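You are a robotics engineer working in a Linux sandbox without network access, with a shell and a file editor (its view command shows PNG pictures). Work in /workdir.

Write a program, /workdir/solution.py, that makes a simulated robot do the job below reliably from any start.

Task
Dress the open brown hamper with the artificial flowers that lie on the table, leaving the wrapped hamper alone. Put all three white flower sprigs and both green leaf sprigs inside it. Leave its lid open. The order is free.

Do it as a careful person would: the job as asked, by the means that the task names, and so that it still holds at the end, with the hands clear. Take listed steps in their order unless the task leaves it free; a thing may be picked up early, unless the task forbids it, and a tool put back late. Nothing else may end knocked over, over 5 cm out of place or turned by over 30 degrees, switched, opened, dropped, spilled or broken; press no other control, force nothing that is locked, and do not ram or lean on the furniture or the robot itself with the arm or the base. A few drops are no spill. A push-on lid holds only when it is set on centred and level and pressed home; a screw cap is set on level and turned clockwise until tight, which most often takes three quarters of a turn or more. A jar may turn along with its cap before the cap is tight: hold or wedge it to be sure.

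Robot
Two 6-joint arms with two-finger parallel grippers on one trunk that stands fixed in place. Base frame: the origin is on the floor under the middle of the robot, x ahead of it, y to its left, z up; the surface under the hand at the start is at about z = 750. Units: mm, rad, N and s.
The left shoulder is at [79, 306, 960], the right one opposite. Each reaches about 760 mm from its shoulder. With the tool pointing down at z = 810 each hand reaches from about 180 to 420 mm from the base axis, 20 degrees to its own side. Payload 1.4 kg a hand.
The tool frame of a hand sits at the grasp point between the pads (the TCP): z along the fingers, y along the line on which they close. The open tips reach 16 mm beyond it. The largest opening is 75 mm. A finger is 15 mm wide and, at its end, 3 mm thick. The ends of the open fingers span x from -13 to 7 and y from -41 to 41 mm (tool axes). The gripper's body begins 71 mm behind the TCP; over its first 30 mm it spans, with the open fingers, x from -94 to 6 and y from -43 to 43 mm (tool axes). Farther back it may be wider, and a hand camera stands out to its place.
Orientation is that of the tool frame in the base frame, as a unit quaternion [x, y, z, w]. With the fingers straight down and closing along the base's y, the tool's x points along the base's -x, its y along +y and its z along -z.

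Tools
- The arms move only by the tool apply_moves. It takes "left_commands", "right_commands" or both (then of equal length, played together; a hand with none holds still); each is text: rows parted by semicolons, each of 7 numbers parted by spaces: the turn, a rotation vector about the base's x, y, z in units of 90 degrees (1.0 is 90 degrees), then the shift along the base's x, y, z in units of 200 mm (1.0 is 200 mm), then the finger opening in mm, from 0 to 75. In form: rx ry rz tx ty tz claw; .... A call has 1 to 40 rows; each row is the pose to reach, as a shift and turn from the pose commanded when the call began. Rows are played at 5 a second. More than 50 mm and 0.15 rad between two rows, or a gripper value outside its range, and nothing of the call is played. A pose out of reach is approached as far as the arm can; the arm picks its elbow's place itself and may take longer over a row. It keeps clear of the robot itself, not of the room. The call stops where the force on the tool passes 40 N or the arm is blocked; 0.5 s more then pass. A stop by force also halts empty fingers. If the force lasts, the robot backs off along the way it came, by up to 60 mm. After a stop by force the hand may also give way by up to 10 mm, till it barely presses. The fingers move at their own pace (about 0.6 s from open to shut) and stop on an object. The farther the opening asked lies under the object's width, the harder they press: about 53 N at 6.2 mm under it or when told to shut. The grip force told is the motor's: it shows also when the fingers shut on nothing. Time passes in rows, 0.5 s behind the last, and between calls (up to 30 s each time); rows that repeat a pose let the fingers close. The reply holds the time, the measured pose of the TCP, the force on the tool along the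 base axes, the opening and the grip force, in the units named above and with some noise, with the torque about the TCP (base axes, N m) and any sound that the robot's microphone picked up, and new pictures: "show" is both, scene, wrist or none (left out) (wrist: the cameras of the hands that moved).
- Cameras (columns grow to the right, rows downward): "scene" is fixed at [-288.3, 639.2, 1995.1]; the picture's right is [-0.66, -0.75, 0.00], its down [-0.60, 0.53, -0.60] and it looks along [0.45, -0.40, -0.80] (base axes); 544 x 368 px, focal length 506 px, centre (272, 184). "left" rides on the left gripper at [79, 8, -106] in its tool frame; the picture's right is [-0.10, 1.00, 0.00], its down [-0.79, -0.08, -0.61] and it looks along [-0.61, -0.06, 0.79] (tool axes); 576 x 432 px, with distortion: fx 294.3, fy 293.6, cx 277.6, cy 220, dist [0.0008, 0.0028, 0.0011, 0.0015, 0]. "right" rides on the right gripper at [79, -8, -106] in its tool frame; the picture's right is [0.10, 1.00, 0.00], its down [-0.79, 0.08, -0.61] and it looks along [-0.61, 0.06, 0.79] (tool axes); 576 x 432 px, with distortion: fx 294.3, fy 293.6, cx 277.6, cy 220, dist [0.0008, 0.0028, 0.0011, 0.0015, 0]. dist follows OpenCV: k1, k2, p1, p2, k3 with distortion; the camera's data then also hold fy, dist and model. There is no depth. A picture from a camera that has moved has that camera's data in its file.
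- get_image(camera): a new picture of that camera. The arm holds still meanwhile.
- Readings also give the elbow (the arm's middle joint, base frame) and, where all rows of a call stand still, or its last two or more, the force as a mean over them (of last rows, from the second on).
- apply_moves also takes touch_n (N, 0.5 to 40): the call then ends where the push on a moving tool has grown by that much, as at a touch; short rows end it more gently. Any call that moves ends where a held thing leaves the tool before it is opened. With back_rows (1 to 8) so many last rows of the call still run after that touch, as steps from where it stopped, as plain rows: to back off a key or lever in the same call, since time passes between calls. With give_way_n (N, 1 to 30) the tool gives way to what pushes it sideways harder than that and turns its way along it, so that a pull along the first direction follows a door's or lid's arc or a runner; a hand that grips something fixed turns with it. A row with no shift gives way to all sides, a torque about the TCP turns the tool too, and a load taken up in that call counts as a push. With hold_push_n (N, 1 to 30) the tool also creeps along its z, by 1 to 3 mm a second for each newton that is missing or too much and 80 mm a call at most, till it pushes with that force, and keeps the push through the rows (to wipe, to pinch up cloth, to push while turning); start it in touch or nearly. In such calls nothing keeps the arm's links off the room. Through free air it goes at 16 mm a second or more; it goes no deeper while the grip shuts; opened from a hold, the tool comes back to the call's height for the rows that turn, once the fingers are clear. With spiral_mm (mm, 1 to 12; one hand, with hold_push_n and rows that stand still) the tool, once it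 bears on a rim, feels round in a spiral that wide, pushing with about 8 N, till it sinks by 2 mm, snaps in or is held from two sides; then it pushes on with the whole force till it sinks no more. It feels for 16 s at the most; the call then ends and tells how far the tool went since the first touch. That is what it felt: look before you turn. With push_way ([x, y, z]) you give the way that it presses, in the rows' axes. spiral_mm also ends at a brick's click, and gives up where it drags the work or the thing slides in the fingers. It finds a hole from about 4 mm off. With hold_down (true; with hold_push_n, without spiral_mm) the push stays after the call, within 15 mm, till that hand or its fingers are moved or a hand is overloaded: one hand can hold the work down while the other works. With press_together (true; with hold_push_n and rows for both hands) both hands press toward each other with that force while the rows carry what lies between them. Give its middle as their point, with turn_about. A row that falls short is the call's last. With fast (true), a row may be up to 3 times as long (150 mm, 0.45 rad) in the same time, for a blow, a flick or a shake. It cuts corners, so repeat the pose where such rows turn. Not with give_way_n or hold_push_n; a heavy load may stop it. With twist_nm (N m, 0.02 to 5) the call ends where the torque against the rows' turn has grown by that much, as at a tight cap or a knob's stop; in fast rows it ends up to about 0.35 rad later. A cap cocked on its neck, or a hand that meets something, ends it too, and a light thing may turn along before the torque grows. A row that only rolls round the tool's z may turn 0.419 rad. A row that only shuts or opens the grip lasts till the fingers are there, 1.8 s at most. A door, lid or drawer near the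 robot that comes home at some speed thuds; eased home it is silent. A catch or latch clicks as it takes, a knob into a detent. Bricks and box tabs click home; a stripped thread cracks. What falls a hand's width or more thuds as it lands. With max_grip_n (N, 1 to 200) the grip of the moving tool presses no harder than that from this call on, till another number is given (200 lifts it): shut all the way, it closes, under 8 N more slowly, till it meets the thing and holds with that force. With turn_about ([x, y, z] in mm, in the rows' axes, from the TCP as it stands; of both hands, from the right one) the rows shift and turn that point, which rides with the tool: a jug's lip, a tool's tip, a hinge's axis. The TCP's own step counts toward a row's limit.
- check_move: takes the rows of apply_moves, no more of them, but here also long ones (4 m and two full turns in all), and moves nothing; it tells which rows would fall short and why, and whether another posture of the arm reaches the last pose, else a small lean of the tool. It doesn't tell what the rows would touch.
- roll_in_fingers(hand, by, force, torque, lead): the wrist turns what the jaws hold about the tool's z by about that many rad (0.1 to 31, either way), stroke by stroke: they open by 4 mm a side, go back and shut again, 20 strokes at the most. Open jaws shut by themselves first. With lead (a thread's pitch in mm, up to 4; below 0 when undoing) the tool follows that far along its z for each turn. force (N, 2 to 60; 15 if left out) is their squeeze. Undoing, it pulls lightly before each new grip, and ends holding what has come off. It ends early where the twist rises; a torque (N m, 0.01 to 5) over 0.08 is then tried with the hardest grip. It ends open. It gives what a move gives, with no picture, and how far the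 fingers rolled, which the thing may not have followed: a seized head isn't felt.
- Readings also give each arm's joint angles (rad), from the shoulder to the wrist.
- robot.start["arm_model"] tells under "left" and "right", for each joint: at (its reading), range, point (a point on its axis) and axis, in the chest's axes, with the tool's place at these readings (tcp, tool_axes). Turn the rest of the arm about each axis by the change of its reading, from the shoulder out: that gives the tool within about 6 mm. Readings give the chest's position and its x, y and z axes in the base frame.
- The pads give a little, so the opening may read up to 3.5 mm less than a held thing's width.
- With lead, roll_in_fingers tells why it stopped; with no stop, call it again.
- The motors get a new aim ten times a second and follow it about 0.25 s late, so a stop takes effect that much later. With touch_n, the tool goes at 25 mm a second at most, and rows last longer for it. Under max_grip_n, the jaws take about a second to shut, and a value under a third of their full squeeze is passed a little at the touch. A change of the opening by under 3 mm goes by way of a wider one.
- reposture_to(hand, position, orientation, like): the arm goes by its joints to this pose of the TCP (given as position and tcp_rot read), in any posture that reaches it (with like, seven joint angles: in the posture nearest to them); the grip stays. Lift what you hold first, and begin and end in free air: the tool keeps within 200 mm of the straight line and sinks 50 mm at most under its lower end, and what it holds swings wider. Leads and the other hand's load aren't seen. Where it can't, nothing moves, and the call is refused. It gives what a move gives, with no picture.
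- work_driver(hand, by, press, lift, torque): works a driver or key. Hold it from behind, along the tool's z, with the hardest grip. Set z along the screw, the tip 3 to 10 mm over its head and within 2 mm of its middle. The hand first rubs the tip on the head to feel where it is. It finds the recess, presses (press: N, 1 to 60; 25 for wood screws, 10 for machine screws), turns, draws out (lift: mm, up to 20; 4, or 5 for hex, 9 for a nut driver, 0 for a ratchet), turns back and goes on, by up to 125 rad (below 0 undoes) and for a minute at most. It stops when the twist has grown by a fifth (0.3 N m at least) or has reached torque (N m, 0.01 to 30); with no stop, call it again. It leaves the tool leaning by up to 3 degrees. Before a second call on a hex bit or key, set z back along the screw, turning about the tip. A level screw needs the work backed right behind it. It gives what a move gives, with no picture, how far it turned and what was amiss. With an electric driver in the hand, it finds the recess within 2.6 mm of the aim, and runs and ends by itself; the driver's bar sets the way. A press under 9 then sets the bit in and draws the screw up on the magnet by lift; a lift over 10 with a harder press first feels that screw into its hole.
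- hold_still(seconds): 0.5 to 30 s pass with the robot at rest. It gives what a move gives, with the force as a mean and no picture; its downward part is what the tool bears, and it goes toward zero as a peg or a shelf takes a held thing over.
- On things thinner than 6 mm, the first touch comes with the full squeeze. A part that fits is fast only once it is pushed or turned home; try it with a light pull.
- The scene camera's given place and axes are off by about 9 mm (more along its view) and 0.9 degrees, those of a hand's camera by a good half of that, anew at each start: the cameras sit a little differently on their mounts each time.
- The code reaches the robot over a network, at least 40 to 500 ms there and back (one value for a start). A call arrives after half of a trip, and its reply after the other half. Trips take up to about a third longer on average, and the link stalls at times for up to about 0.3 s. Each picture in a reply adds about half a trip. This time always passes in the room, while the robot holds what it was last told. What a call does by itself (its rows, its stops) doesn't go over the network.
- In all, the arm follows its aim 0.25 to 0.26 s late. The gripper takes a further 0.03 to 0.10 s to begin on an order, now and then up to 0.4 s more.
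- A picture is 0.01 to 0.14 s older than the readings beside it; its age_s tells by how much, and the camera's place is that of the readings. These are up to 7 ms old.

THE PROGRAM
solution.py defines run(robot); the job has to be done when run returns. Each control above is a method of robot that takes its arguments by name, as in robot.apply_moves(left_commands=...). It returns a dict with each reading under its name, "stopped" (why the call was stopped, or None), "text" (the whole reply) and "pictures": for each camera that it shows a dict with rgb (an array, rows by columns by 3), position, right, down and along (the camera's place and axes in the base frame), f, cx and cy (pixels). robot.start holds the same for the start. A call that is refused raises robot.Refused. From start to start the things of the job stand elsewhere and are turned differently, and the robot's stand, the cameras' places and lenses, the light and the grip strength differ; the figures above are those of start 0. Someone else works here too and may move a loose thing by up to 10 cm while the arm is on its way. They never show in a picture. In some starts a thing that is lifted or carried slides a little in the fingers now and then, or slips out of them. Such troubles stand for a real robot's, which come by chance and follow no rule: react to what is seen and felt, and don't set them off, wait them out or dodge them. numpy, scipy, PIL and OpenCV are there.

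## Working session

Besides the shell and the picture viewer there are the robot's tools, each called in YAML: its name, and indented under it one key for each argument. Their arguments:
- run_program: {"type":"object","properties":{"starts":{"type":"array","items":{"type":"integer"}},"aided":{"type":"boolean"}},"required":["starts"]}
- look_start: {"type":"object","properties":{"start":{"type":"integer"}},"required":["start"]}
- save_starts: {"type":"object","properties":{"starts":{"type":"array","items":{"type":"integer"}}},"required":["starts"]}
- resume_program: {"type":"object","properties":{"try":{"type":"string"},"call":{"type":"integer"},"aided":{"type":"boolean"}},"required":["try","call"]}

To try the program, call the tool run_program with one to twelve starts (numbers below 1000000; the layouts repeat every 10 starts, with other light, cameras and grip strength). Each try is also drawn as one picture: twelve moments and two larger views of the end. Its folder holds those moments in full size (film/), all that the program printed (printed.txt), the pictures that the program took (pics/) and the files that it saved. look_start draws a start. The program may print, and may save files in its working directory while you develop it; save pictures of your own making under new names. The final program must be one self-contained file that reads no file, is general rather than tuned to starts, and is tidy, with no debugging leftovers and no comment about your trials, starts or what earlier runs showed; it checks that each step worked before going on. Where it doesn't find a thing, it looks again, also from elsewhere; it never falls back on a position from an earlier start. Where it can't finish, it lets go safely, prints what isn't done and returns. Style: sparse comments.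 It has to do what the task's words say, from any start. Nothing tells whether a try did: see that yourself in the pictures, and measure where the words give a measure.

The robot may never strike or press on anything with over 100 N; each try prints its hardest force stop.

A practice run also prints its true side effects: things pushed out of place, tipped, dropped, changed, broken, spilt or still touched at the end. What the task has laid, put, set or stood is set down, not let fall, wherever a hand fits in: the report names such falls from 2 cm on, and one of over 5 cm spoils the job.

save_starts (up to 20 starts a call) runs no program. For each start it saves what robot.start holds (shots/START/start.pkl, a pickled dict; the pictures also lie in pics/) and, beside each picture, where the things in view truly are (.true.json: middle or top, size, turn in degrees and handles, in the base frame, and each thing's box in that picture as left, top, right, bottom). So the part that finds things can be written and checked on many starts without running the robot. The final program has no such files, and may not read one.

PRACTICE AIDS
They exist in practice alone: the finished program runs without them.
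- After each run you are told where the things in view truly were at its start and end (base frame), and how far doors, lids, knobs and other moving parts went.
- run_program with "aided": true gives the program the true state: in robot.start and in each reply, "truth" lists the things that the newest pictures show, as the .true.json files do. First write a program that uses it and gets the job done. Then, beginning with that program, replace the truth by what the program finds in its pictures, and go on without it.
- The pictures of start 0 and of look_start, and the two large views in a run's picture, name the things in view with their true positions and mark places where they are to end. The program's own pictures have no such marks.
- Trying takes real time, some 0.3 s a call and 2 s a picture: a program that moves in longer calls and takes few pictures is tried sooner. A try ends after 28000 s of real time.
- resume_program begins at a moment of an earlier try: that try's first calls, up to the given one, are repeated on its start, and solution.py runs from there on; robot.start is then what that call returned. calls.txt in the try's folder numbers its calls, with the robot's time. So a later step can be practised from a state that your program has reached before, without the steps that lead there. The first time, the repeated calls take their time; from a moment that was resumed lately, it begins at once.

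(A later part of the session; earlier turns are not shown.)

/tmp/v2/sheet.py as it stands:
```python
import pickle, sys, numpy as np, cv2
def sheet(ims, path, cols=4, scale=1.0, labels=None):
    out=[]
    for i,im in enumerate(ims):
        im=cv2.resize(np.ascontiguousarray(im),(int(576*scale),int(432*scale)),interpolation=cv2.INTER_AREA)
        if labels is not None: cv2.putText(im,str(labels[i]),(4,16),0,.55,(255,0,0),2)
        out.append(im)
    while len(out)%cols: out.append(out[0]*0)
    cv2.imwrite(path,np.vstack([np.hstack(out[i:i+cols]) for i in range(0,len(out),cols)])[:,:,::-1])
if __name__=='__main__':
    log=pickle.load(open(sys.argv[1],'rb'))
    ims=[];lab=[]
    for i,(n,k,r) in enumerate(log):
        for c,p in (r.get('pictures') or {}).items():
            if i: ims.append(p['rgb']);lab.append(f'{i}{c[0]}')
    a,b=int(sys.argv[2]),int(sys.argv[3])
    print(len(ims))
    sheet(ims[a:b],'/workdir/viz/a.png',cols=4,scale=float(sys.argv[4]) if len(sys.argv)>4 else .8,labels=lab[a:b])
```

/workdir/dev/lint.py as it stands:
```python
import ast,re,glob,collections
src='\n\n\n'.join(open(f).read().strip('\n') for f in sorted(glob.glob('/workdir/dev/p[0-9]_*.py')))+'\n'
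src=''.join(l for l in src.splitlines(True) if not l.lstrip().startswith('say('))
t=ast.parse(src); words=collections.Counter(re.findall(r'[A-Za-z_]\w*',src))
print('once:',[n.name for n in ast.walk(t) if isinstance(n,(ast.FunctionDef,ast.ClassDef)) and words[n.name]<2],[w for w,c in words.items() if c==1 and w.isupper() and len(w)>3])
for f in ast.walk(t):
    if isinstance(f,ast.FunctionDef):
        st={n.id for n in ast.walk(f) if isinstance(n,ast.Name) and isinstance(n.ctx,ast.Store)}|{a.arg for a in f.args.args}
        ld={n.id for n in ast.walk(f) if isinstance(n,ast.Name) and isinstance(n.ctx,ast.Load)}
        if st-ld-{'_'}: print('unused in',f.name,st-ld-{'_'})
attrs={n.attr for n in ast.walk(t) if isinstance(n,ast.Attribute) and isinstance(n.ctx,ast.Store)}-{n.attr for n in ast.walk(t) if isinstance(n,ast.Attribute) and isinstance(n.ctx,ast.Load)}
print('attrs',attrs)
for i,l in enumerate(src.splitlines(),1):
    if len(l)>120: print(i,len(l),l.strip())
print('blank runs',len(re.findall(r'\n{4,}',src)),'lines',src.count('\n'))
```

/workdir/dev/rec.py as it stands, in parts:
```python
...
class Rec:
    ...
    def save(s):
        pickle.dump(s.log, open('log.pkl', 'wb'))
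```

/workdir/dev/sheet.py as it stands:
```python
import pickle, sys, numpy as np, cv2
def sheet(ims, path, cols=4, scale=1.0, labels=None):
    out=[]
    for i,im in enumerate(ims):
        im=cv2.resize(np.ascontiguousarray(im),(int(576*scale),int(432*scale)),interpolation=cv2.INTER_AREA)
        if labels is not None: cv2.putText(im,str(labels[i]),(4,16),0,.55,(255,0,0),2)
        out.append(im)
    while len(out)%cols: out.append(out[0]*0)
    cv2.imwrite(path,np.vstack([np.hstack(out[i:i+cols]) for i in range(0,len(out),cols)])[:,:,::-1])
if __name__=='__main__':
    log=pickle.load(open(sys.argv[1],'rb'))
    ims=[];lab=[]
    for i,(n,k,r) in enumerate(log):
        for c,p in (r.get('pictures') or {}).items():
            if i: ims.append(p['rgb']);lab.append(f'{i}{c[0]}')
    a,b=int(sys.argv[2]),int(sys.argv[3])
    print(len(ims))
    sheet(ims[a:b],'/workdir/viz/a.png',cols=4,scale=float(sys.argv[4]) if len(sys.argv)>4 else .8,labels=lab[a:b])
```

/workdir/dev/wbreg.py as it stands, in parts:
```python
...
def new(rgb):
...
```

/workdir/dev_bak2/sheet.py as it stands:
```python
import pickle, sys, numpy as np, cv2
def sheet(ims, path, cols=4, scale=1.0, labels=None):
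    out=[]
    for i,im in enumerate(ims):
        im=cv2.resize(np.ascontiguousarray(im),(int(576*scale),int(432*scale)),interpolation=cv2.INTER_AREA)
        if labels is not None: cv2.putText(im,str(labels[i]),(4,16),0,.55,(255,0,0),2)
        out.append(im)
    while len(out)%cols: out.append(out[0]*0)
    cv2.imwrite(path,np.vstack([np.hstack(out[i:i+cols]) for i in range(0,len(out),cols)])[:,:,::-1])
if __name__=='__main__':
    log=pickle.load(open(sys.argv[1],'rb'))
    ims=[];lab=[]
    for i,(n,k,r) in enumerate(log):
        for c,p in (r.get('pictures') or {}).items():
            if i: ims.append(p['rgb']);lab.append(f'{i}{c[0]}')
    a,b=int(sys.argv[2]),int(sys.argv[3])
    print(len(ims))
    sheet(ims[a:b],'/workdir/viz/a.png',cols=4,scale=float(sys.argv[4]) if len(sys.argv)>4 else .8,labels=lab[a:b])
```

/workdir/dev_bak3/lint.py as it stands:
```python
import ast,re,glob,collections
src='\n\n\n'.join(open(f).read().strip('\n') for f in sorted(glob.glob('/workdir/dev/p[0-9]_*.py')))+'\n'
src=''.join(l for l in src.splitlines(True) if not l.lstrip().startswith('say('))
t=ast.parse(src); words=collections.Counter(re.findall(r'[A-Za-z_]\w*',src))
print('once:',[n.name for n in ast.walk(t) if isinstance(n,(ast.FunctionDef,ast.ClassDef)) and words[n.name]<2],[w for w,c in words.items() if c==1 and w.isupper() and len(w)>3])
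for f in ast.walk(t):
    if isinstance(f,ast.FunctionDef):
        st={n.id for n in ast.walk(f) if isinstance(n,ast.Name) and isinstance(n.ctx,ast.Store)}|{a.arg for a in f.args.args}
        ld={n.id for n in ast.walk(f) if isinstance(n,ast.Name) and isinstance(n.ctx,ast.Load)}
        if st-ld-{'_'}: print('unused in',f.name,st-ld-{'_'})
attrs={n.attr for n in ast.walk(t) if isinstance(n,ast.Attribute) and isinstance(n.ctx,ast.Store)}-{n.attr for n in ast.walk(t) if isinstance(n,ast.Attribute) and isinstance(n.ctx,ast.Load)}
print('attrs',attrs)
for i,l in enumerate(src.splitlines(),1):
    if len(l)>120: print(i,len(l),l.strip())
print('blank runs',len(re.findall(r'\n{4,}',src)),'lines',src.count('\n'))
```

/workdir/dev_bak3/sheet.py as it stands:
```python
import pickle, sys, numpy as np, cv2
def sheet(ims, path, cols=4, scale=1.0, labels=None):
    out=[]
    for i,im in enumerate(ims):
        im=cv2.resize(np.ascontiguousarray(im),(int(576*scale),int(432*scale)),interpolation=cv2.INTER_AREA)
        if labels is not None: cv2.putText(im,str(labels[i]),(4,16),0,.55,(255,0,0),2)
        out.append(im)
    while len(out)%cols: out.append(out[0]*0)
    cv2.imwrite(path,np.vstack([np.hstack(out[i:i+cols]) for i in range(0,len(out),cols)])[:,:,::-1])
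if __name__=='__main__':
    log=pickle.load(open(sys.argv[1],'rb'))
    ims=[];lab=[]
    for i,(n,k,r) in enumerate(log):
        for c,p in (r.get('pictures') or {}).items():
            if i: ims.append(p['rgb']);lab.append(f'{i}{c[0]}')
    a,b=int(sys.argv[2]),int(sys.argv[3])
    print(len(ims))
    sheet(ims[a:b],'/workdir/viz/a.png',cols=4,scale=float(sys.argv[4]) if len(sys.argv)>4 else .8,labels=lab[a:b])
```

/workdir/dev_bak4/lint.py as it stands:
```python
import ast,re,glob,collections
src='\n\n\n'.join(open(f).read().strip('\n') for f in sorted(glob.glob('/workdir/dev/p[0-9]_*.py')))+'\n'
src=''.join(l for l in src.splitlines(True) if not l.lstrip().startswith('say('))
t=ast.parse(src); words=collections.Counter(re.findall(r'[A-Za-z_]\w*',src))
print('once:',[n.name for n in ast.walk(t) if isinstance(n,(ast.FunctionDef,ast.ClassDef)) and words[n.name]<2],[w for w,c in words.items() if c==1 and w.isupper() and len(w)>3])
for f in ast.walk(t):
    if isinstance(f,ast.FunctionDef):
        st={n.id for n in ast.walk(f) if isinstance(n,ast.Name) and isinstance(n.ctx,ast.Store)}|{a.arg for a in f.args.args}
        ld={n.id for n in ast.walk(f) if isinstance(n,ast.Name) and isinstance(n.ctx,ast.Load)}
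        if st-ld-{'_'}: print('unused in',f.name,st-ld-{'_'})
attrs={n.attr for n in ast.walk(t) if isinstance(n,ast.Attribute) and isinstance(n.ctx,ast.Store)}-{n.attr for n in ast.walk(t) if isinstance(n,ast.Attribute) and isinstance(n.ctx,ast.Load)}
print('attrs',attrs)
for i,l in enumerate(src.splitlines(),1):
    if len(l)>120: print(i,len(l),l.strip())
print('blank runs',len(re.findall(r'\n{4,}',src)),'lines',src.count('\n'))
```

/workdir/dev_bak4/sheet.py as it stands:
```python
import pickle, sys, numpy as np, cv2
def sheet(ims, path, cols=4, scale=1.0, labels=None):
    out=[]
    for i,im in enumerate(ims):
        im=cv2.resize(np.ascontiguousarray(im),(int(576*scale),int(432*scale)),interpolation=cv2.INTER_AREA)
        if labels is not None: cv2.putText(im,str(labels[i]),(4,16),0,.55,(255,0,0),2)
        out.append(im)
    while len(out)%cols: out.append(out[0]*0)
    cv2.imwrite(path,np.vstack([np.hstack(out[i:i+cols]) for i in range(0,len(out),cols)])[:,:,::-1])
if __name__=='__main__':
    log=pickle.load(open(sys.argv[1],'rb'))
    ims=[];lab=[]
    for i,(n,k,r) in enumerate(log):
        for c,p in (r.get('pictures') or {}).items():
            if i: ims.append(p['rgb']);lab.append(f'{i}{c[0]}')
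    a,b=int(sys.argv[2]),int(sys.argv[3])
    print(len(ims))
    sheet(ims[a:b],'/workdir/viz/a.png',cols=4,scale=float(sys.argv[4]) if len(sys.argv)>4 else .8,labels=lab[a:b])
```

run_program:
  starts: [70103,70213,70323,70437,70544]

```text
start 70103: the program ran to its end; ended at 332 s after 91 calls; force stops 0; side effects: none; picture: runs/041_start70103/film.png
truly, at the start (base frame, mm): white flower sprig middle [428.0, 450.0, 757.0], turned 48.0 degrees; brown hamper middle [453.0, 121.0, 812.0], turned 93.0 degrees; white flower sprig middle [450.0, 402.0, 755.0], turned -90.0 degrees; white flower sprig middle [390.0, -202.0, 757.0], turned -3.0 degrees; leaf sprig middle [406.0, -100.0, 755.0], turned -90.0 degrees; leaf sprig middle [469.0, -239.0, 756.0], turned 4.0 degrees; tea tin lid middle [545.0, -420.0, 857.0], turned -90.0 degrees; tea tin middle [545.0, -420.0, 806.0], turned -90.0 degrees; lid middle [545.0, -505.0, 849.0], turned -90.0 degrees; large brocade gift tub middle [654.0, -258.0, 900.0], turned 7.0 degrees; orange marmalade jar middle [545.0, -505.0, 801.0], turned -90.0 degrees; lemon tart box middle [653.0, -204.0, 887.0], turned 5.0 degrees; sponge middle [570.0, 610.0, 766.0]; brown hamper lid middle [460.0, -13.0, 971.0], turned to 110.0 degrees (shut 0.0, open 110.0); prayer mat case middle [655.0, -111.0, 954.0], turned 21.0 degrees; honey jar middle [545.0, -590.0, 798.0], turned -90.0 degrees
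truly, at the end (base frame, mm): white flower sprig middle [454.0, 95.0, 768.0], turned -81.0 degrees; brown hamper middle [453.0, 121.0, 812.0], turned 93.0 degrees; white flower sprig middle [483.0, 141.0, 772.0], turned -69.0 degrees; white flower sprig middle [494.0, 96.0, 764.0], turned -107.0 degrees; leaf sprig middle [428.0, 150.0, 762.0], turned 68.0 degrees; leaf sprig middle [472.0, 112.0, 763.0], turned -106.0 degrees; tea tin lid middle [545.0, -420.0, 857.0], turned -90.0 degrees; lid middle [545.0, -505.0, 849.0], turned -90.0 degrees; lid middle [545.0, -590.0, 842.0], turned -90.0 degrees; tea tin middle [545.0, -420.0, 806.0], turned -90.0 degrees; orange marmalade jar middle [545.0, -505.0, 801.0], turned -90.0 degrees; honey jar middle [545.0, -590.0, 798.0], turned -90.0 degrees
truly, parts that move: brown hamper lid turns from 0 (shut) to 110 (open) degrees: 110 at the start, 110 to 110 on the way, 110 at the end; packed hamper lid turns from 0 (shut) to 110 (open) degrees: 109.5 at the start, 109.5 to 109.5 on the way, 109.5 at the end; spray bottle trigger turns from 0 (shut) to 20 (open) degrees: -0 at the start, -0 to -0 on the way, -0 at the end
Done: the sprigs are in the hamper

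start 70213: the program ran to its end; ended at 335 s after 91 calls; force stops 0; side effects: none; picture: runs/041_start70213/film.png
truly, at the start (base frame, mm): white flower sprig middle [428.0, 450.0, 757.0], turned 48.0 degrees; brown hamper middle [453.0, 121.0, 812.0], turned 93.0 degrees; white flower sprig middle [450.0, 402.0, 755.0], turned -90.0 degrees; white flower sprig middle [390.0, -202.0, 757.0], turned -3.0 degrees; leaf sprig middle [406.0, -100.0, 755.0], turned -90.0 degrees; leaf sprig middle [469.0, -239.0, 756.0], turned 4.0 degrees; tea tin lid middle [545.0, -420.0, 857.0], turned -90.0 degrees; tea tin middle [545.0, -420.0, 806.0], turned -90.0 degrees; lid middle [545.0, -505.0, 849.0], turned -90.0 degrees; large brocade gift tub middle [654.0, -258.0, 900.0], turned 7.0 degrees; orange marmalade jar middle [545.0, -505.0, 801.0], turned -90.0 degrees; lemon tart box middle [653.0, -204.0, 887.0], turned 5.0 degrees; sponge middle [570.0, 610.0, 766.0]; brown hamper lid middle [460.0, -13.0, 971.0], turned to 110.0 degrees (shut 0.0, open 110.0); prayer mat case middle [655.0, -111.0, 954.0], turned 21.0 degrees; lid middle [545.0, -590.0, 842.0], turned -90.0 degrees
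truly, at the end (base frame, mm): white flower sprig middle [466.0, 83.0, 768.0], turned 104.0 degrees; brown hamper middle [453.0, 121.0, 812.0], turned 93.0 degrees; white flower sprig middle [489.0, 161.0, 765.0], turned -68.0 degrees; white flower sprig middle [478.0, 90.0, 764.0], turned -113.0 degrees; leaf sprig middle [461.0, 158.0, 762.0], turned -100.0 degrees; leaf sprig middle [459.0, 109.0, 763.0], turned -113.0 degrees; tea tin lid middle [545.0, -420.0, 857.0], turned -90.0 degrees; lid middle [545.0, -505.0, 849.0], turned -90.0 degrees; lid middle [545.0, -590.0, 842.0], turned -90.0 degrees; tea tin middle [545.0, -420.0, 806.0], turned -90.0 degrees; orange marmalade jar middle [545.0, -505.0, 801.0], turned -90.0 degrees; honey jar middle [545.0, -590.0, 798.0], turned -90.0 degrees
truly, parts that move: brown hamper lid turns from 0 (shut) to 110 (open) degrees: 110 at the start, 110 to 110 on the way, 110 at the end; packed hamper lid turns from 0 (shut) to 110 (open) degrees: 109.5 at the start, 109.5 to 109.5 on the way, 109.5 at the end; spray bottle trigger turns from 0 (shut) to 20 (open) degrees: -0 at the start, -0 to -0 on the way, -0 at the end
Done: the sprigs are in the hamper

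start 70323: the program ran to its end; ended at 344 s after 89 calls; force stops 0; side effects: none; picture: runs/041_start70323/film.png
truly, at the start (base frame, mm): white flower sprig middle [428.0, 450.0, 757.0], turned 48.0 degrees; brown hamper middle [453.0, 121.0, 812.0], turned 93.0 degrees; white flower sprig middle [450.0, 402.0, 755.0], turned -90.0 degrees; white flower sprig middle [390.0, -202.0, 757.0], turned -3.0 degrees; leaf sprig middle [406.0, -100.0, 755.0], turned -90.0 degrees; leaf sprig middle [469.0, -239.0, 756.0], turned 4.0 degrees; tea tin lid middle [545.0, -420.0, 857.0], turned -90.0 degrees; tea tin middle [545.0, -420.0, 806.0], turned -90.0 degrees; lid middle [545.0, -505.0, 849.0], turned -90.0 degrees; large brocade gift tub middle [654.0, -258.0, 900.0], turned 7.0 degrees; orange marmalade jar middle [545.0, -505.0, 801.0], turned -90.0 degrees; lemon tart box middle [653.0, -204.0, 887.0], turned 5.0 degrees; sponge middle [570.0, 610.0, 766.0]; brown hamper lid middle [460.0, -13.0, 971.0], turned to 110.0 degrees (shut 0.0, open 110.0); prayer mat case middle [655.0, -111.0, 954.0], turned 21.0 degrees; small brocade gift tub middle [734.0, -266.0, 908.0], turned 8.0 degrees
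truly, at the end (base frame, mm): white flower sprig middle [458.0, 131.0, 774.0], turned 99.0 degrees; brown hamper middle [453.0, 121.0, 812.0], turned 93.0 degrees; white flower sprig middle [486.0, 84.0, 762.0], turned -101.0 degrees; white flower sprig middle [478.0, 123.0, 764.0], turned -115.0 degrees; leaf sprig middle [422.0, 153.0, 762.0], turned 72.0 degrees; leaf sprig middle [463.0, 116.0, 765.0], turned -105.0 degrees; tea tin lid middle [545.0, -420.0, 857.0], turned -90.0 degrees; lid middle [545.0, -505.0, 849.0], turned -90.0 degrees; lid middle [545.0, -590.0, 842.0], turned -90.0 degrees; tea tin middle [545.0, -420.0, 806.0], turned -90.0 degrees; orange marmalade jar middle [545.0, -505.0, 801.0], turned -90.0 degrees; honey jar middle [545.0, -590.0, 798.0], turned -90.0 degrees
truly, parts that move: brown hamper lid turns from 0 (shut) to 110 (open) degrees: 110 at the start, 110 to 110 on the way, 110 at the end; packed hamper lid turns from 0 (shut) to 110 (open) degrees: 109.5 at the start, 109.5 to 109.5 on the way, 109.5 at the end
Done: the sprigs are in the hamper

start 70437: the program ran to its end; ended at 357 s after 87 calls; force stops 0; side effects: none; picture: runs/041_start70437/film.png
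truly, at the start (base frame, mm): white flower sprig middle [478.0, 350.0, 757.0], turned 48.0 degrees; brown hamper middle [445.0, 81.0, 812.0], turned -122.0 degrees; white flower sprig middle [500.0, 302.0, 755.0], turned -90.0 degrees; white flower sprig middle [440.0, -302.0, 757.0], turned -3.0 degrees; leaf sprig middle [456.0, -200.0, 755.0], turned -90.0 degrees; leaf sprig middle [519.0, -339.0, 756.0], turned 4.0 degrees; brown hamper lid middle [516.0, 194.0, 971.0], turned to 110.0 degrees (shut 0.0, open 110.0); sponge middle [620.0, 510.0, 766.0]; tea tin lid middle [595.0, -520.0, 857.0], turned -90.0 degrees; lemon tart box middle [703.0, -304.0, 887.0], turned 5.0 degrees; tea tin middle [595.0, -520.0, 806.0], turned -90.0 degrees; large brocade gift tub middle [704.0, -358.0, 900.0], turned 7.0 degrees; prayer mat case middle [705.0, -211.0, 954.0], turned 21.0 degrees; tape dispenser middle [695.0, 275.0, 895.0], turned -90.0 degrees; glue stick middle [700.0, 340.0, 1009.0], turned -90.0 degrees; orange marmalade jar middle [595.0, -605.0, 801.0], turned -90.0 degrees
truly, at the end (base frame, mm): white flower sprig middle [398.0, 72.0, 764.0], turned 59.0 degrees; brown hamper middle [445.0, 81.0, 812.0], turned -122.0 degrees; white flower sprig middle [489.0, 85.0, 769.0], turned -89.0 degrees; white flower sprig middle [472.0, 82.0, 764.0], turned -121.0 degrees; leaf sprig middle [455.0, 127.0, 762.0], turned 45.0 degrees; leaf sprig middle [450.0, 93.0, 769.0], turned -134.0 degrees; tea tin lid middle [595.0, -520.0, 857.0], turned -90.0 degrees; brown hamper lid middle [516.0, 194.0, 971.0], turned to 110.0 degrees (shut 0.0, open 110.0); tea tin middle [595.0, -520.0, 806.0], turned -90.0 degrees; lid middle [595.0, -605.0, 849.0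], turned -90.0 degrees
truly, parts that move: brown hamper lid turns from 0 (shut) to 110 (open) degrees: 110 at the start, 110 to 110 on the way, 110 at the end; packed hamper lid turns from 0 (shut) to 110 (open) degrees: 109.5 at the start, 109.5 to 109.5 on the way, 109.5 at the end; spray bottle trigger turns from 0 (shut) to 20 (open) degrees: -0 at the start, -0 to -0 on the way, -0 at the end
Done: the sprigs are in the hamper

start 70544: the program ran to its end; ended at 309 s after 85 calls; force stops 0; side effects: none; picture: runs/041_start70544/film.png
truly, at the start (base frame, mm): white flower sprig middle [478.0, 350.0, 757.0], turned 48.0 degrees; brown hamper middle [422.0, -1.0, 812.0], turned -27.0 degrees; white flower sprig middle [500.0, 302.0, 755.0], turned -90.0 degrees; white flower sprig middle [440.0, -302.0, 757.0], turned -3.0 degrees; leaf sprig middle [456.0, -200.0, 755.0], turned -90.0 degrees; leaf sprig middle [519.0, -339.0, 756.0], turned 4.0 degrees; brown hamper lid middle [303.0, 60.0, 971.0], turned to 110.0 degrees (shut 0.0, open 110.0); tape dispenser middle [695.0, 275.0, 895.0], turned -90.0 degrees; tea tin lid middle [595.0, -520.0, 857.0], turned -90.0 degrees; lemon tart box middle [703.0, -304.0, 887.0], turned 5.0 degrees; tea tin middle [595.0, -520.0, 806.0], turned -90.0 degrees; large brocade gift tub middle [704.0, -358.0, 900.0], turned 7.0 degrees; prayer mat case middle [705.0, -211.0, 954.0], turned 21.0 degrees; glue stick middle [700.0, 340.0, 1009.0], turned -90.0 degrees; sponge middle [620.0, 510.0, 766.0]; orange marmalade jar middle [595.0, -605.0, 801.0], turned -90.0 degrees
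truly, at the end (base frame, mm): white flower sprig middle [406.0, 27.0, 764.0], turned 158.0 degrees; brown hamper middle [422.0, -1.0, 812.0], turned -27.0 degrees; white flower sprig middle [427.0, 24.0, 766.0], turned -26.0 degrees; white flower sprig middle [450.0, -1.0, 764.0], turned 159.0 degrees; leaf sprig middle [428.0, 27.0, 762.0], turned -7.0 degrees; leaf sprig middle [465.0, -17.0, 769.0], turned 168.0 degrees; brown hamper lid middle [303.0, 60.0, 971.0], turned to 110.0 degrees (shut 0.0, open 110.0)
truly, parts that move: brown hamper lid turns from 0 (shut) to 110 (open) degrees: 110 at the start, 110 to 110 on the way, 110 at the end; packed hamper lid turns from 0 (shut) to 110 (open) degrees: 109.5 at the start, 109.5 to 109.5 on the way, 109.5 at the end; spray bottle trigger turns from 0 (shut) to 20 (open) degrees: -0 at the start, -0 to -0 on the way, -0 at the end
Done: the sprigs are in the hamper
```

```bash
cd /workdir; cmp solution.py dev/final_v7.txt && echo same; wc -l solution.py; cd dev; python3 lint.py; ls /workdir
```

```text
same
1490 solution.py
once: ['__getitem__'] ['MORPH_ELLIPSE', 'INTER_AREA', 'WARP_INVERSE_MAP']
attrs set()
blank runs 0 lines 1490
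dev
dev_bak1
dev_bak2
dev_bak3
dev_bak4
dev_bak5
kin0.py
mont.py
pics
runs
shots
solution.py
start0
tr.py
viz
```

run_program:
  starts: [70650,70761,70872,70985]

```text
start 70650: the program ran to its end; ended at 312 s after 84 calls; force stops 0; side effects: none; picture: runs/042_start70650/film.png
truly, at the start (base frame, mm): white flower sprig middle [378.0, 400.0, 757.0], turned 48.0 degrees; brown hamper middle [304.0, 102.0, 812.0], turned -169.0 degrees; white flower sprig middle [400.0, 352.0, 755.0], turned -90.0 degrees; white flower sprig middle [340.0, -252.0, 757.0], turned -3.0 degrees; leaf sprig middle [356.0, -150.0, 755.0], turned -90.0 degrees; leaf sprig middle [419.0, -289.0, 756.0], turned 4.0 degrees; tea tin lid middle [495.0, -470.0, 857.0], turned -90.0 degrees; large brocade gift tub middle [604.0, -308.0, 900.0], turned 7.0 degrees; lemon tart box middle [603.0, -254.0, 887.0], turned 5.0 degrees; tea tin middle [495.0, -470.0, 806.0], turned -90.0 degrees; sponge middle [520.0, 560.0, 766.0]; prayer mat case middle [605.0, -161.0, 954.0], turned 21.0 degrees; glue stick middle [600.0, 390.0, 1009.0], turned -90.0 degrees; lid middle [495.0, -555.0, 849.0], turned -90.0 degrees; orange marmalade jar middle [495.0, -555.0, 801.0], turned -90.0 degrees; small brocade gift tub middle [684.0, -316.0, 908.0], turned 8.0 degrees
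truly, at the end (base frame, mm): white flower sprig middle [342.0, 119.0, 764.0], turned -176.0 degrees; brown hamper middle [304.0, 102.0, 812.0], turned -169.0 degrees; white flower sprig middle [279.0, 76.0, 762.0], turned -171.0 degrees; white flower sprig middle [332.0, 101.0, 766.0], turned 19.0 degrees; leaf sprig middle [312.0, 127.0, 762.0], turned -1.0 degrees; leaf sprig middle [292.0, 94.0, 766.0], turned 177.0 degrees; tea tin lid middle [495.0, -470.0, 857.0], turned -90.0 degrees; lid middle [495.0, -555.0, 849.0], turned -90.0 degrees; tea tin middle [495.0, -470.0, 806.0], turned -90.0 degrees; orange marmalade jar middle [495.0, -555.0, 801.0], turned -90.0 degrees; lid middle [495.0, -640.0, 842.0], turned -90.0 degrees; honey jar middle [495.0, -640.0, 798.0], turned -90.0 degrees; brown hamper lid middle [436.0, 127.0, 971.0], turned to 110.0 degrees (shut 0.0, open 110.0); sponge middle [520.0, 560.0, 766.0]; glue stick middle [600.0, 390.0, 1009.0], turned -90.0 degrees; large brocade gift tub middle [604.0, -308.0, 900.0], turned 7.0 degrees
truly, parts that move: brown hamper lid turns from 0 (shut) to 110 (open) degrees: 110 at the start, 110 to 110 on the way, 110 at the end; packed hamper lid turns from 0 (shut) to 110 (open) degrees: 109.5 at the start, 109.5 to 109.5 on the way, 109.5 at the end
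Done: the sprigs are in the hamper

start 70761: the program ran to its end; ended at 332 s after 88 calls; force stops 0; side effects: none; picture: runs/042_start70761/film.png
truly, at the start (base frame, mm): white flower sprig middle [428.0, 400.0, 757.0], turned 48.0 degrees; brown hamper middle [398.0, 138.0, 812.0], turned -153.0 degrees; white flower sprig middle [450.0, 352.0, 755.0], turned -90.0 degrees; white flower sprig middle [390.0, -252.0, 757.0], turned -3.0 degrees; leaf sprig middle [406.0, -150.0, 755.0], turned -90.0 degrees; leaf sprig middle [469.0, -289.0, 756.0], turned 4.0 degrees; tea tin lid middle [545.0, -470.0, 857.0], turned -90.0 degrees; tea tin middle [545.0, -470.0, 806.0], turned -90.0 degrees; sponge middle [570.0, 560.0, 766.0]; prayer mat case middle [655.0, -161.0, 954.0], turned 21.0 degrees; lid middle [545.0, -555.0, 849.0], turned -90.0 degrees; orange marmalade jar middle [545.0, -555.0, 801.0], turned -90.0 degrees; shrink film middle [726.0, -211.0, 903.0]; florist foam block middle [731.0, -241.0, 839.0], turned -81.0 degrees; packed hamper middle [721.0, -260.0, 841.0], turned -81.0 degrees; lid middle [545.0, -640.0, 842.0], turned -90.0 degrees
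truly, at the end (base frame, mm): white flower sprig middle [399.0, 95.0, 764.0], turned 74.0 degrees; brown hamper middle [398.0, 138.0, 812.0], turned -153.0 degrees; white flower sprig middle [396.0, 116.0, 767.0], turned -152.0 degrees; white flower sprig middle [402.0, 171.0, 766.0], turned 31.0 degrees; leaf sprig middle [407.0, 178.0, 762.0], turned 12.0 degrees; leaf sprig middle [421.0, 158.0, 769.0], turned 23.0 degrees; tea tin lid middle [545.0, -470.0, 857.0], turned -90.0 degrees; lid middle [545.0, -555.0, 849.0], turned -90.0 degrees; tea tin middle [545.0, -470.0, 806.0], turned -90.0 degrees; orange marmalade jar middle [545.0, -555.0, 801.0], turned -90.0 degrees; lid middle [545.0, -640.0, 842.0], turned -90.0 degrees; brown hamper lid middle [518.0, 198.0, 971.0], turned to 110.0 degrees (shut 0.0, open 110.0)
truly, parts that move: brown hamper lid turns from 0 (shut) to 110 (open) degrees: 110 at the start, 110 to 110 on the way, 110 at the end; packed hamper lid turns from 0 (shut) to 110 (open) degrees: 109.5 at the start, 109.5 to 109.5 on the way, 109.5 at the end
Done: the sprigs are in the hamper

start 70872: the program ran to its end; ended at 327 s after 86 calls; force stops 0; side effects: none; picture: runs/042_start70872/film.png
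truly, at the start (base frame, mm): white flower sprig middle [428.0, 400.0, 757.0], turned 48.0 degrees; brown hamper middle [400.0, 134.0, 812.0], turned -177.0 degrees; white flower sprig middle [450.0, 352.0, 755.0], turned -90.0 degrees; white flower sprig middle [390.0, -252.0, 757.0], turned -3.0 degrees; leaf sprig middle [406.0, -150.0, 755.0], turned -90.0 degrees; leaf sprig middle [469.0, -289.0, 756.0], turned 4.0 degrees; brown hamper lid middle [534.0, 141.0, 971.0], turned to 110.0 degrees (shut 0.0, open 110.0); tea tin lid middle [545.0, -470.0, 857.0], turned -90.0 degrees; tea tin middle [545.0, -470.0, 806.0], turned -90.0 degrees; lemon tart box middle [653.0, -254.0, 887.0], turned 5.0 degrees; tape dispenser middle [645.0, 325.0, 895.0], turned -90.0 degrees; prayer mat case middle [655.0, -161.0, 954.0], turned 21.0 degrees; orange marmalade jar middle [545.0, -555.0, 801.0], turned -90.0 degrees; glue stick middle [650.0, 390.0, 1009.0], turned -90.0 degrees; shrink film middle [726.0, -211.0, 903.0]; florist foam block middle [731.0, -241.0, 839.0], turned -81.0 degrees
truly, at the end (base frame, mm): white flower sprig middle [390.0, 130.0, 764.0], turned 5.0 degrees; brown hamper middle [400.0, 134.0, 812.0], turned -177.0 degrees; white flower sprig middle [416.0, 110.0, 763.0], turned -158.0 degrees; white flower sprig middle [461.0, 129.0, 764.0], turned -172.0 degrees; leaf sprig middle [428.0, 139.0, 766.0], turned 177.0 degrees; tea tin lid middle [545.0, -470.0, 857.0], turned -90.0 degrees; lid middle [545.0, -555.0, 849.0], turned -90.0 degrees; tea tin middle [545.0, -470.0, 806.0], turned -90.0 degrees; orange marmalade jar middle [545.0, -555.0, 801.0], turned -90.0 degrees
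truly, parts that move: brown hamper lid turns from 0 (shut) to 110 (open) degrees: 110 at the start, 110 to 110 on the way, 110 at the end; packed hamper lid turns from 0 (shut) to 110 (open) degrees: 109.5 at the start, 109.5 to 109.5 on the way, 109.5 at the end
Done: the sprigs are in the hamper

start 70985: the program ran to its end; ended at 309 s after 87 calls; force stops 0; side effects: none; picture: runs/042_start70985/film.png
truly, at the start (base frame, mm): white flower sprig middle [528.0, 400.0, 757.0], turned 48.0 degrees; brown hamper middle [467.0, 49.0, 812.0], turned -145.0 degrees; white flower sprig middle [550.0, 352.0, 755.0], turned -90.0 degrees; white flower sprig middle [490.0, -252.0, 757.0], turned -3.0 degrees; leaf sprig middle [506.0, -150.0, 755.0], turned -90.0 degrees; leaf sprig middle [569.0, -289.0, 756.0], turned 4.0 degrees; tea tin lid middle [645.0, -470.0, 857.0], turned -90.0 degrees; tea tin middle [645.0, -470.0, 806.0], turned -90.0 degrees; lid middle [645.0, -555.0, 849.0], turned -90.0 degrees; large brocade gift tub middle [754.0, -308.0, 900.0], turned 7.0 degrees; lemon tart box middle [753.0, -254.0, 887.0], turned 5.0 degrees; sponge middle [670.0, 560.0, 766.0]; orange marmalade jar middle [645.0, -555.0, 801.0], turned -90.0 degrees; prayer mat case middle [755.0, -161.0, 954.0], turned 21.0 degrees; honey jar middle [645.0, -640.0, 798.0], turned -90.0 degrees; shrink film middle [826.0, -211.0, 903.0]
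truly, at the end (base frame, mm): white flower sprig middle [510.0, 65.0, 764.0], turned 41.0 degrees; brown hamper middle [467.0, 49.0, 812.0], turned -145.0 degrees; white flower sprig middle [453.0, 7.0, 762.0], turned -152.0 degrees; white flower sprig middle [491.0, 77.0, 764.0], turned -149.0 degrees; leaf sprig middle [470.0, 47.0, 762.0], turned -145.0 degrees; leaf sprig middle [463.0, 67.0, 763.0], turned 30.0 degrees
truly, parts that move: brown hamper lid turns from 0 (shut) to 110 (open) degrees: 110 at the start, 110 to 110 on the way, 110 at the end; packed hamper lid turns from 0 (shut) to 110 (open) degrees: 109.5 at the start, 109.5 to 109.5 on the way, 109.5 at the end; spray bottle trigger turns from 0 (shut) to 20 (open) degrees: -0 at the start, -0 to -0 on the way, -0 at the end
Done: the sprigs are in the hamper
```

```bash
cd /workdir/dev; export OMP_NUM_THREADS=1; ls ../runs/042_start70872/pics | tail -12; cat ../runs/042_start70872/printed.txt; python3 show.py ../runs/042_start70872 1 1.3 -1; cat show.py
```

```text
091_right.json
091_right.png
091_scene.json
091_scene.png
092_right.json
092_right.png
099_right.json
099_right.png
099_scene.json
099_scene.png
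104_right.json
104_right.png
Done: the sprigs are in the hamper
import sys,glob
from sheet import *
from PIL import Image
d=sys.argv[1]; cols=int(sys.argv[2]); scale=float(sys.argv[3]); ims=[]; N=[]
for a in sys.argv[4:]:
    if '_start' in a: d=a; continue
    F=sorted(f for f in glob.glob(f'/workdir/runs/{d}/pics/*.png') if 'scene' not in f)
    f=F[int(a)] if a[0]=='-' else [f for f in F if int(f.split('/')[-1][:3])==int(a)][0]
    ims.append((255*(np.array(Image.open(f).convert('RGB'))/255.)**.8).astype(np.uint8)); N.append(d.split('start')[1]+' '+f.split('/')[-1][:-4])
sheet(ims,'/workdir/viz/a.png',cols=cols,scale=scale,labels=N)
```

View /workdir/runs/042_start70872/film.png

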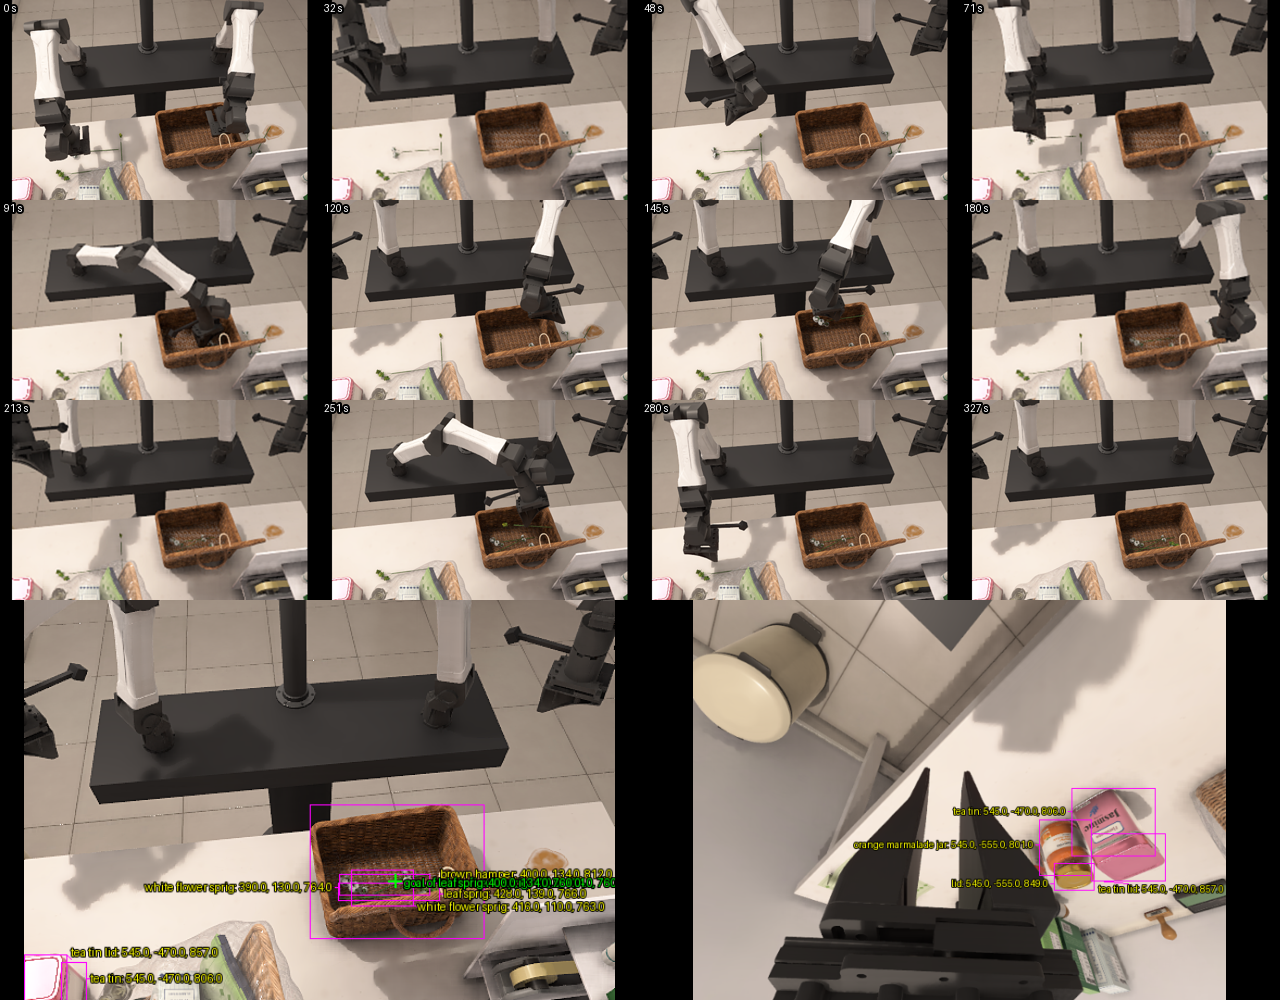

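```bash
cd /workdir/dev; export OMP_NUM_THREADS=1; python3 show.py 042_start70872 2 1.3 -1 -2; ls ../runs/042_start70872/film
```

```text
00_0s.png
01_32s.png
02_48s.png
03_71s.png
04_91s.png
05_120s.png
06_145s.png
07_180s.png
08_213s.png
09_251s.png
10_280s.png
11_327s.png
```

View /workdir/viz/a.png

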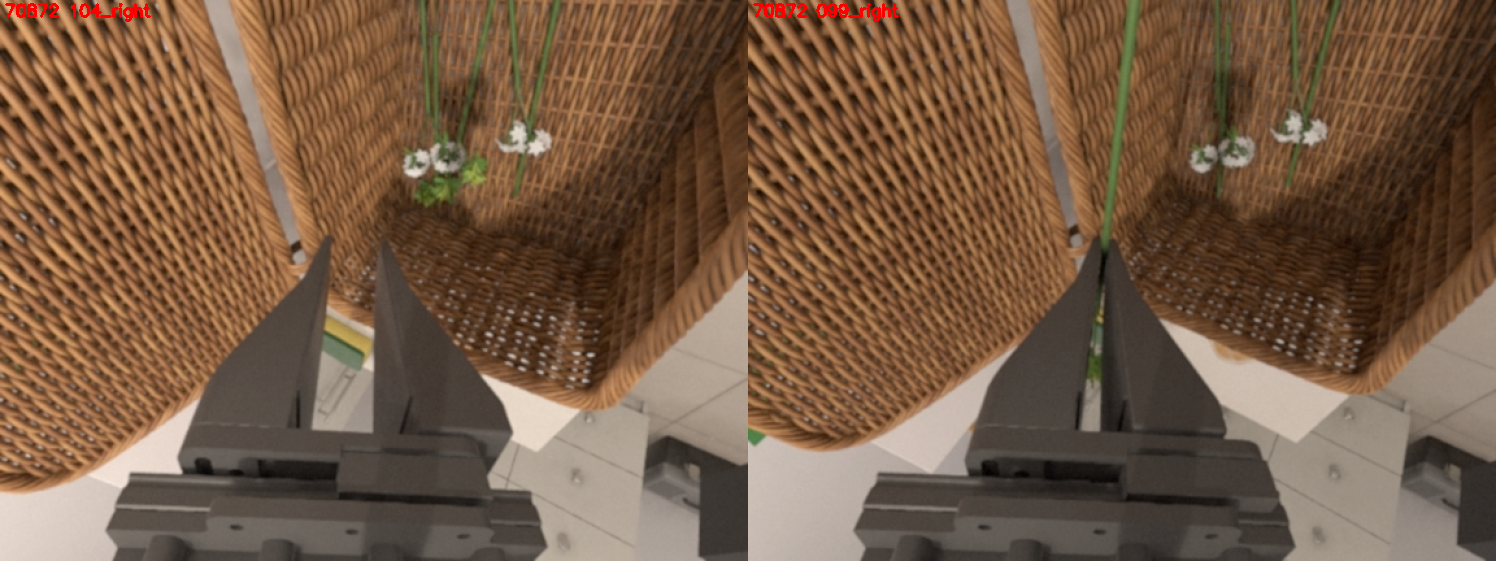

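```bash
cd /workdir; python3 -c "
from PIL import Image
import numpy as np
P='runs/042_start70872/pics/'
def crop(f,box,s):
    im=Image.open(P+f).convert('RGB').crop(box)
    im=Image.fromarray((255*(np.array(im)/255.)**.75).astype('uint8'))
    return im.resize((im.width*s,im.height*s),Image.LANCZOS)
a=crop('099_right.png',(310,0,470,170),4); b=crop('104_right.png',(290,0,450,170),4)
o=Image.new('RGB',(1280,680)); o.paste(a,(0,0)); o.paste(b,(640,0)); o.save('viz/b.png')
"; cd dev; ls ../runs/042_start70872/pics | grep -v json | grep -v scene | tr '\n' ' '
```

```text
000_left.png 000_right.png 004_left.png 010_right.png 013_right.png 016_right.png 017_right.png 026_right.png 032_right.png 039_left.png 040_left.png 041_left.png 047_left.png 053_left.png 054_left.png 055_left.png 056_left.png 063_left.png 068_left.png 073_right.png 074_right.png 075_right.png 082_right.png 087_right.png 090_right.png 091_right.png 092_right.png 099_right.png 104_right.png 
```

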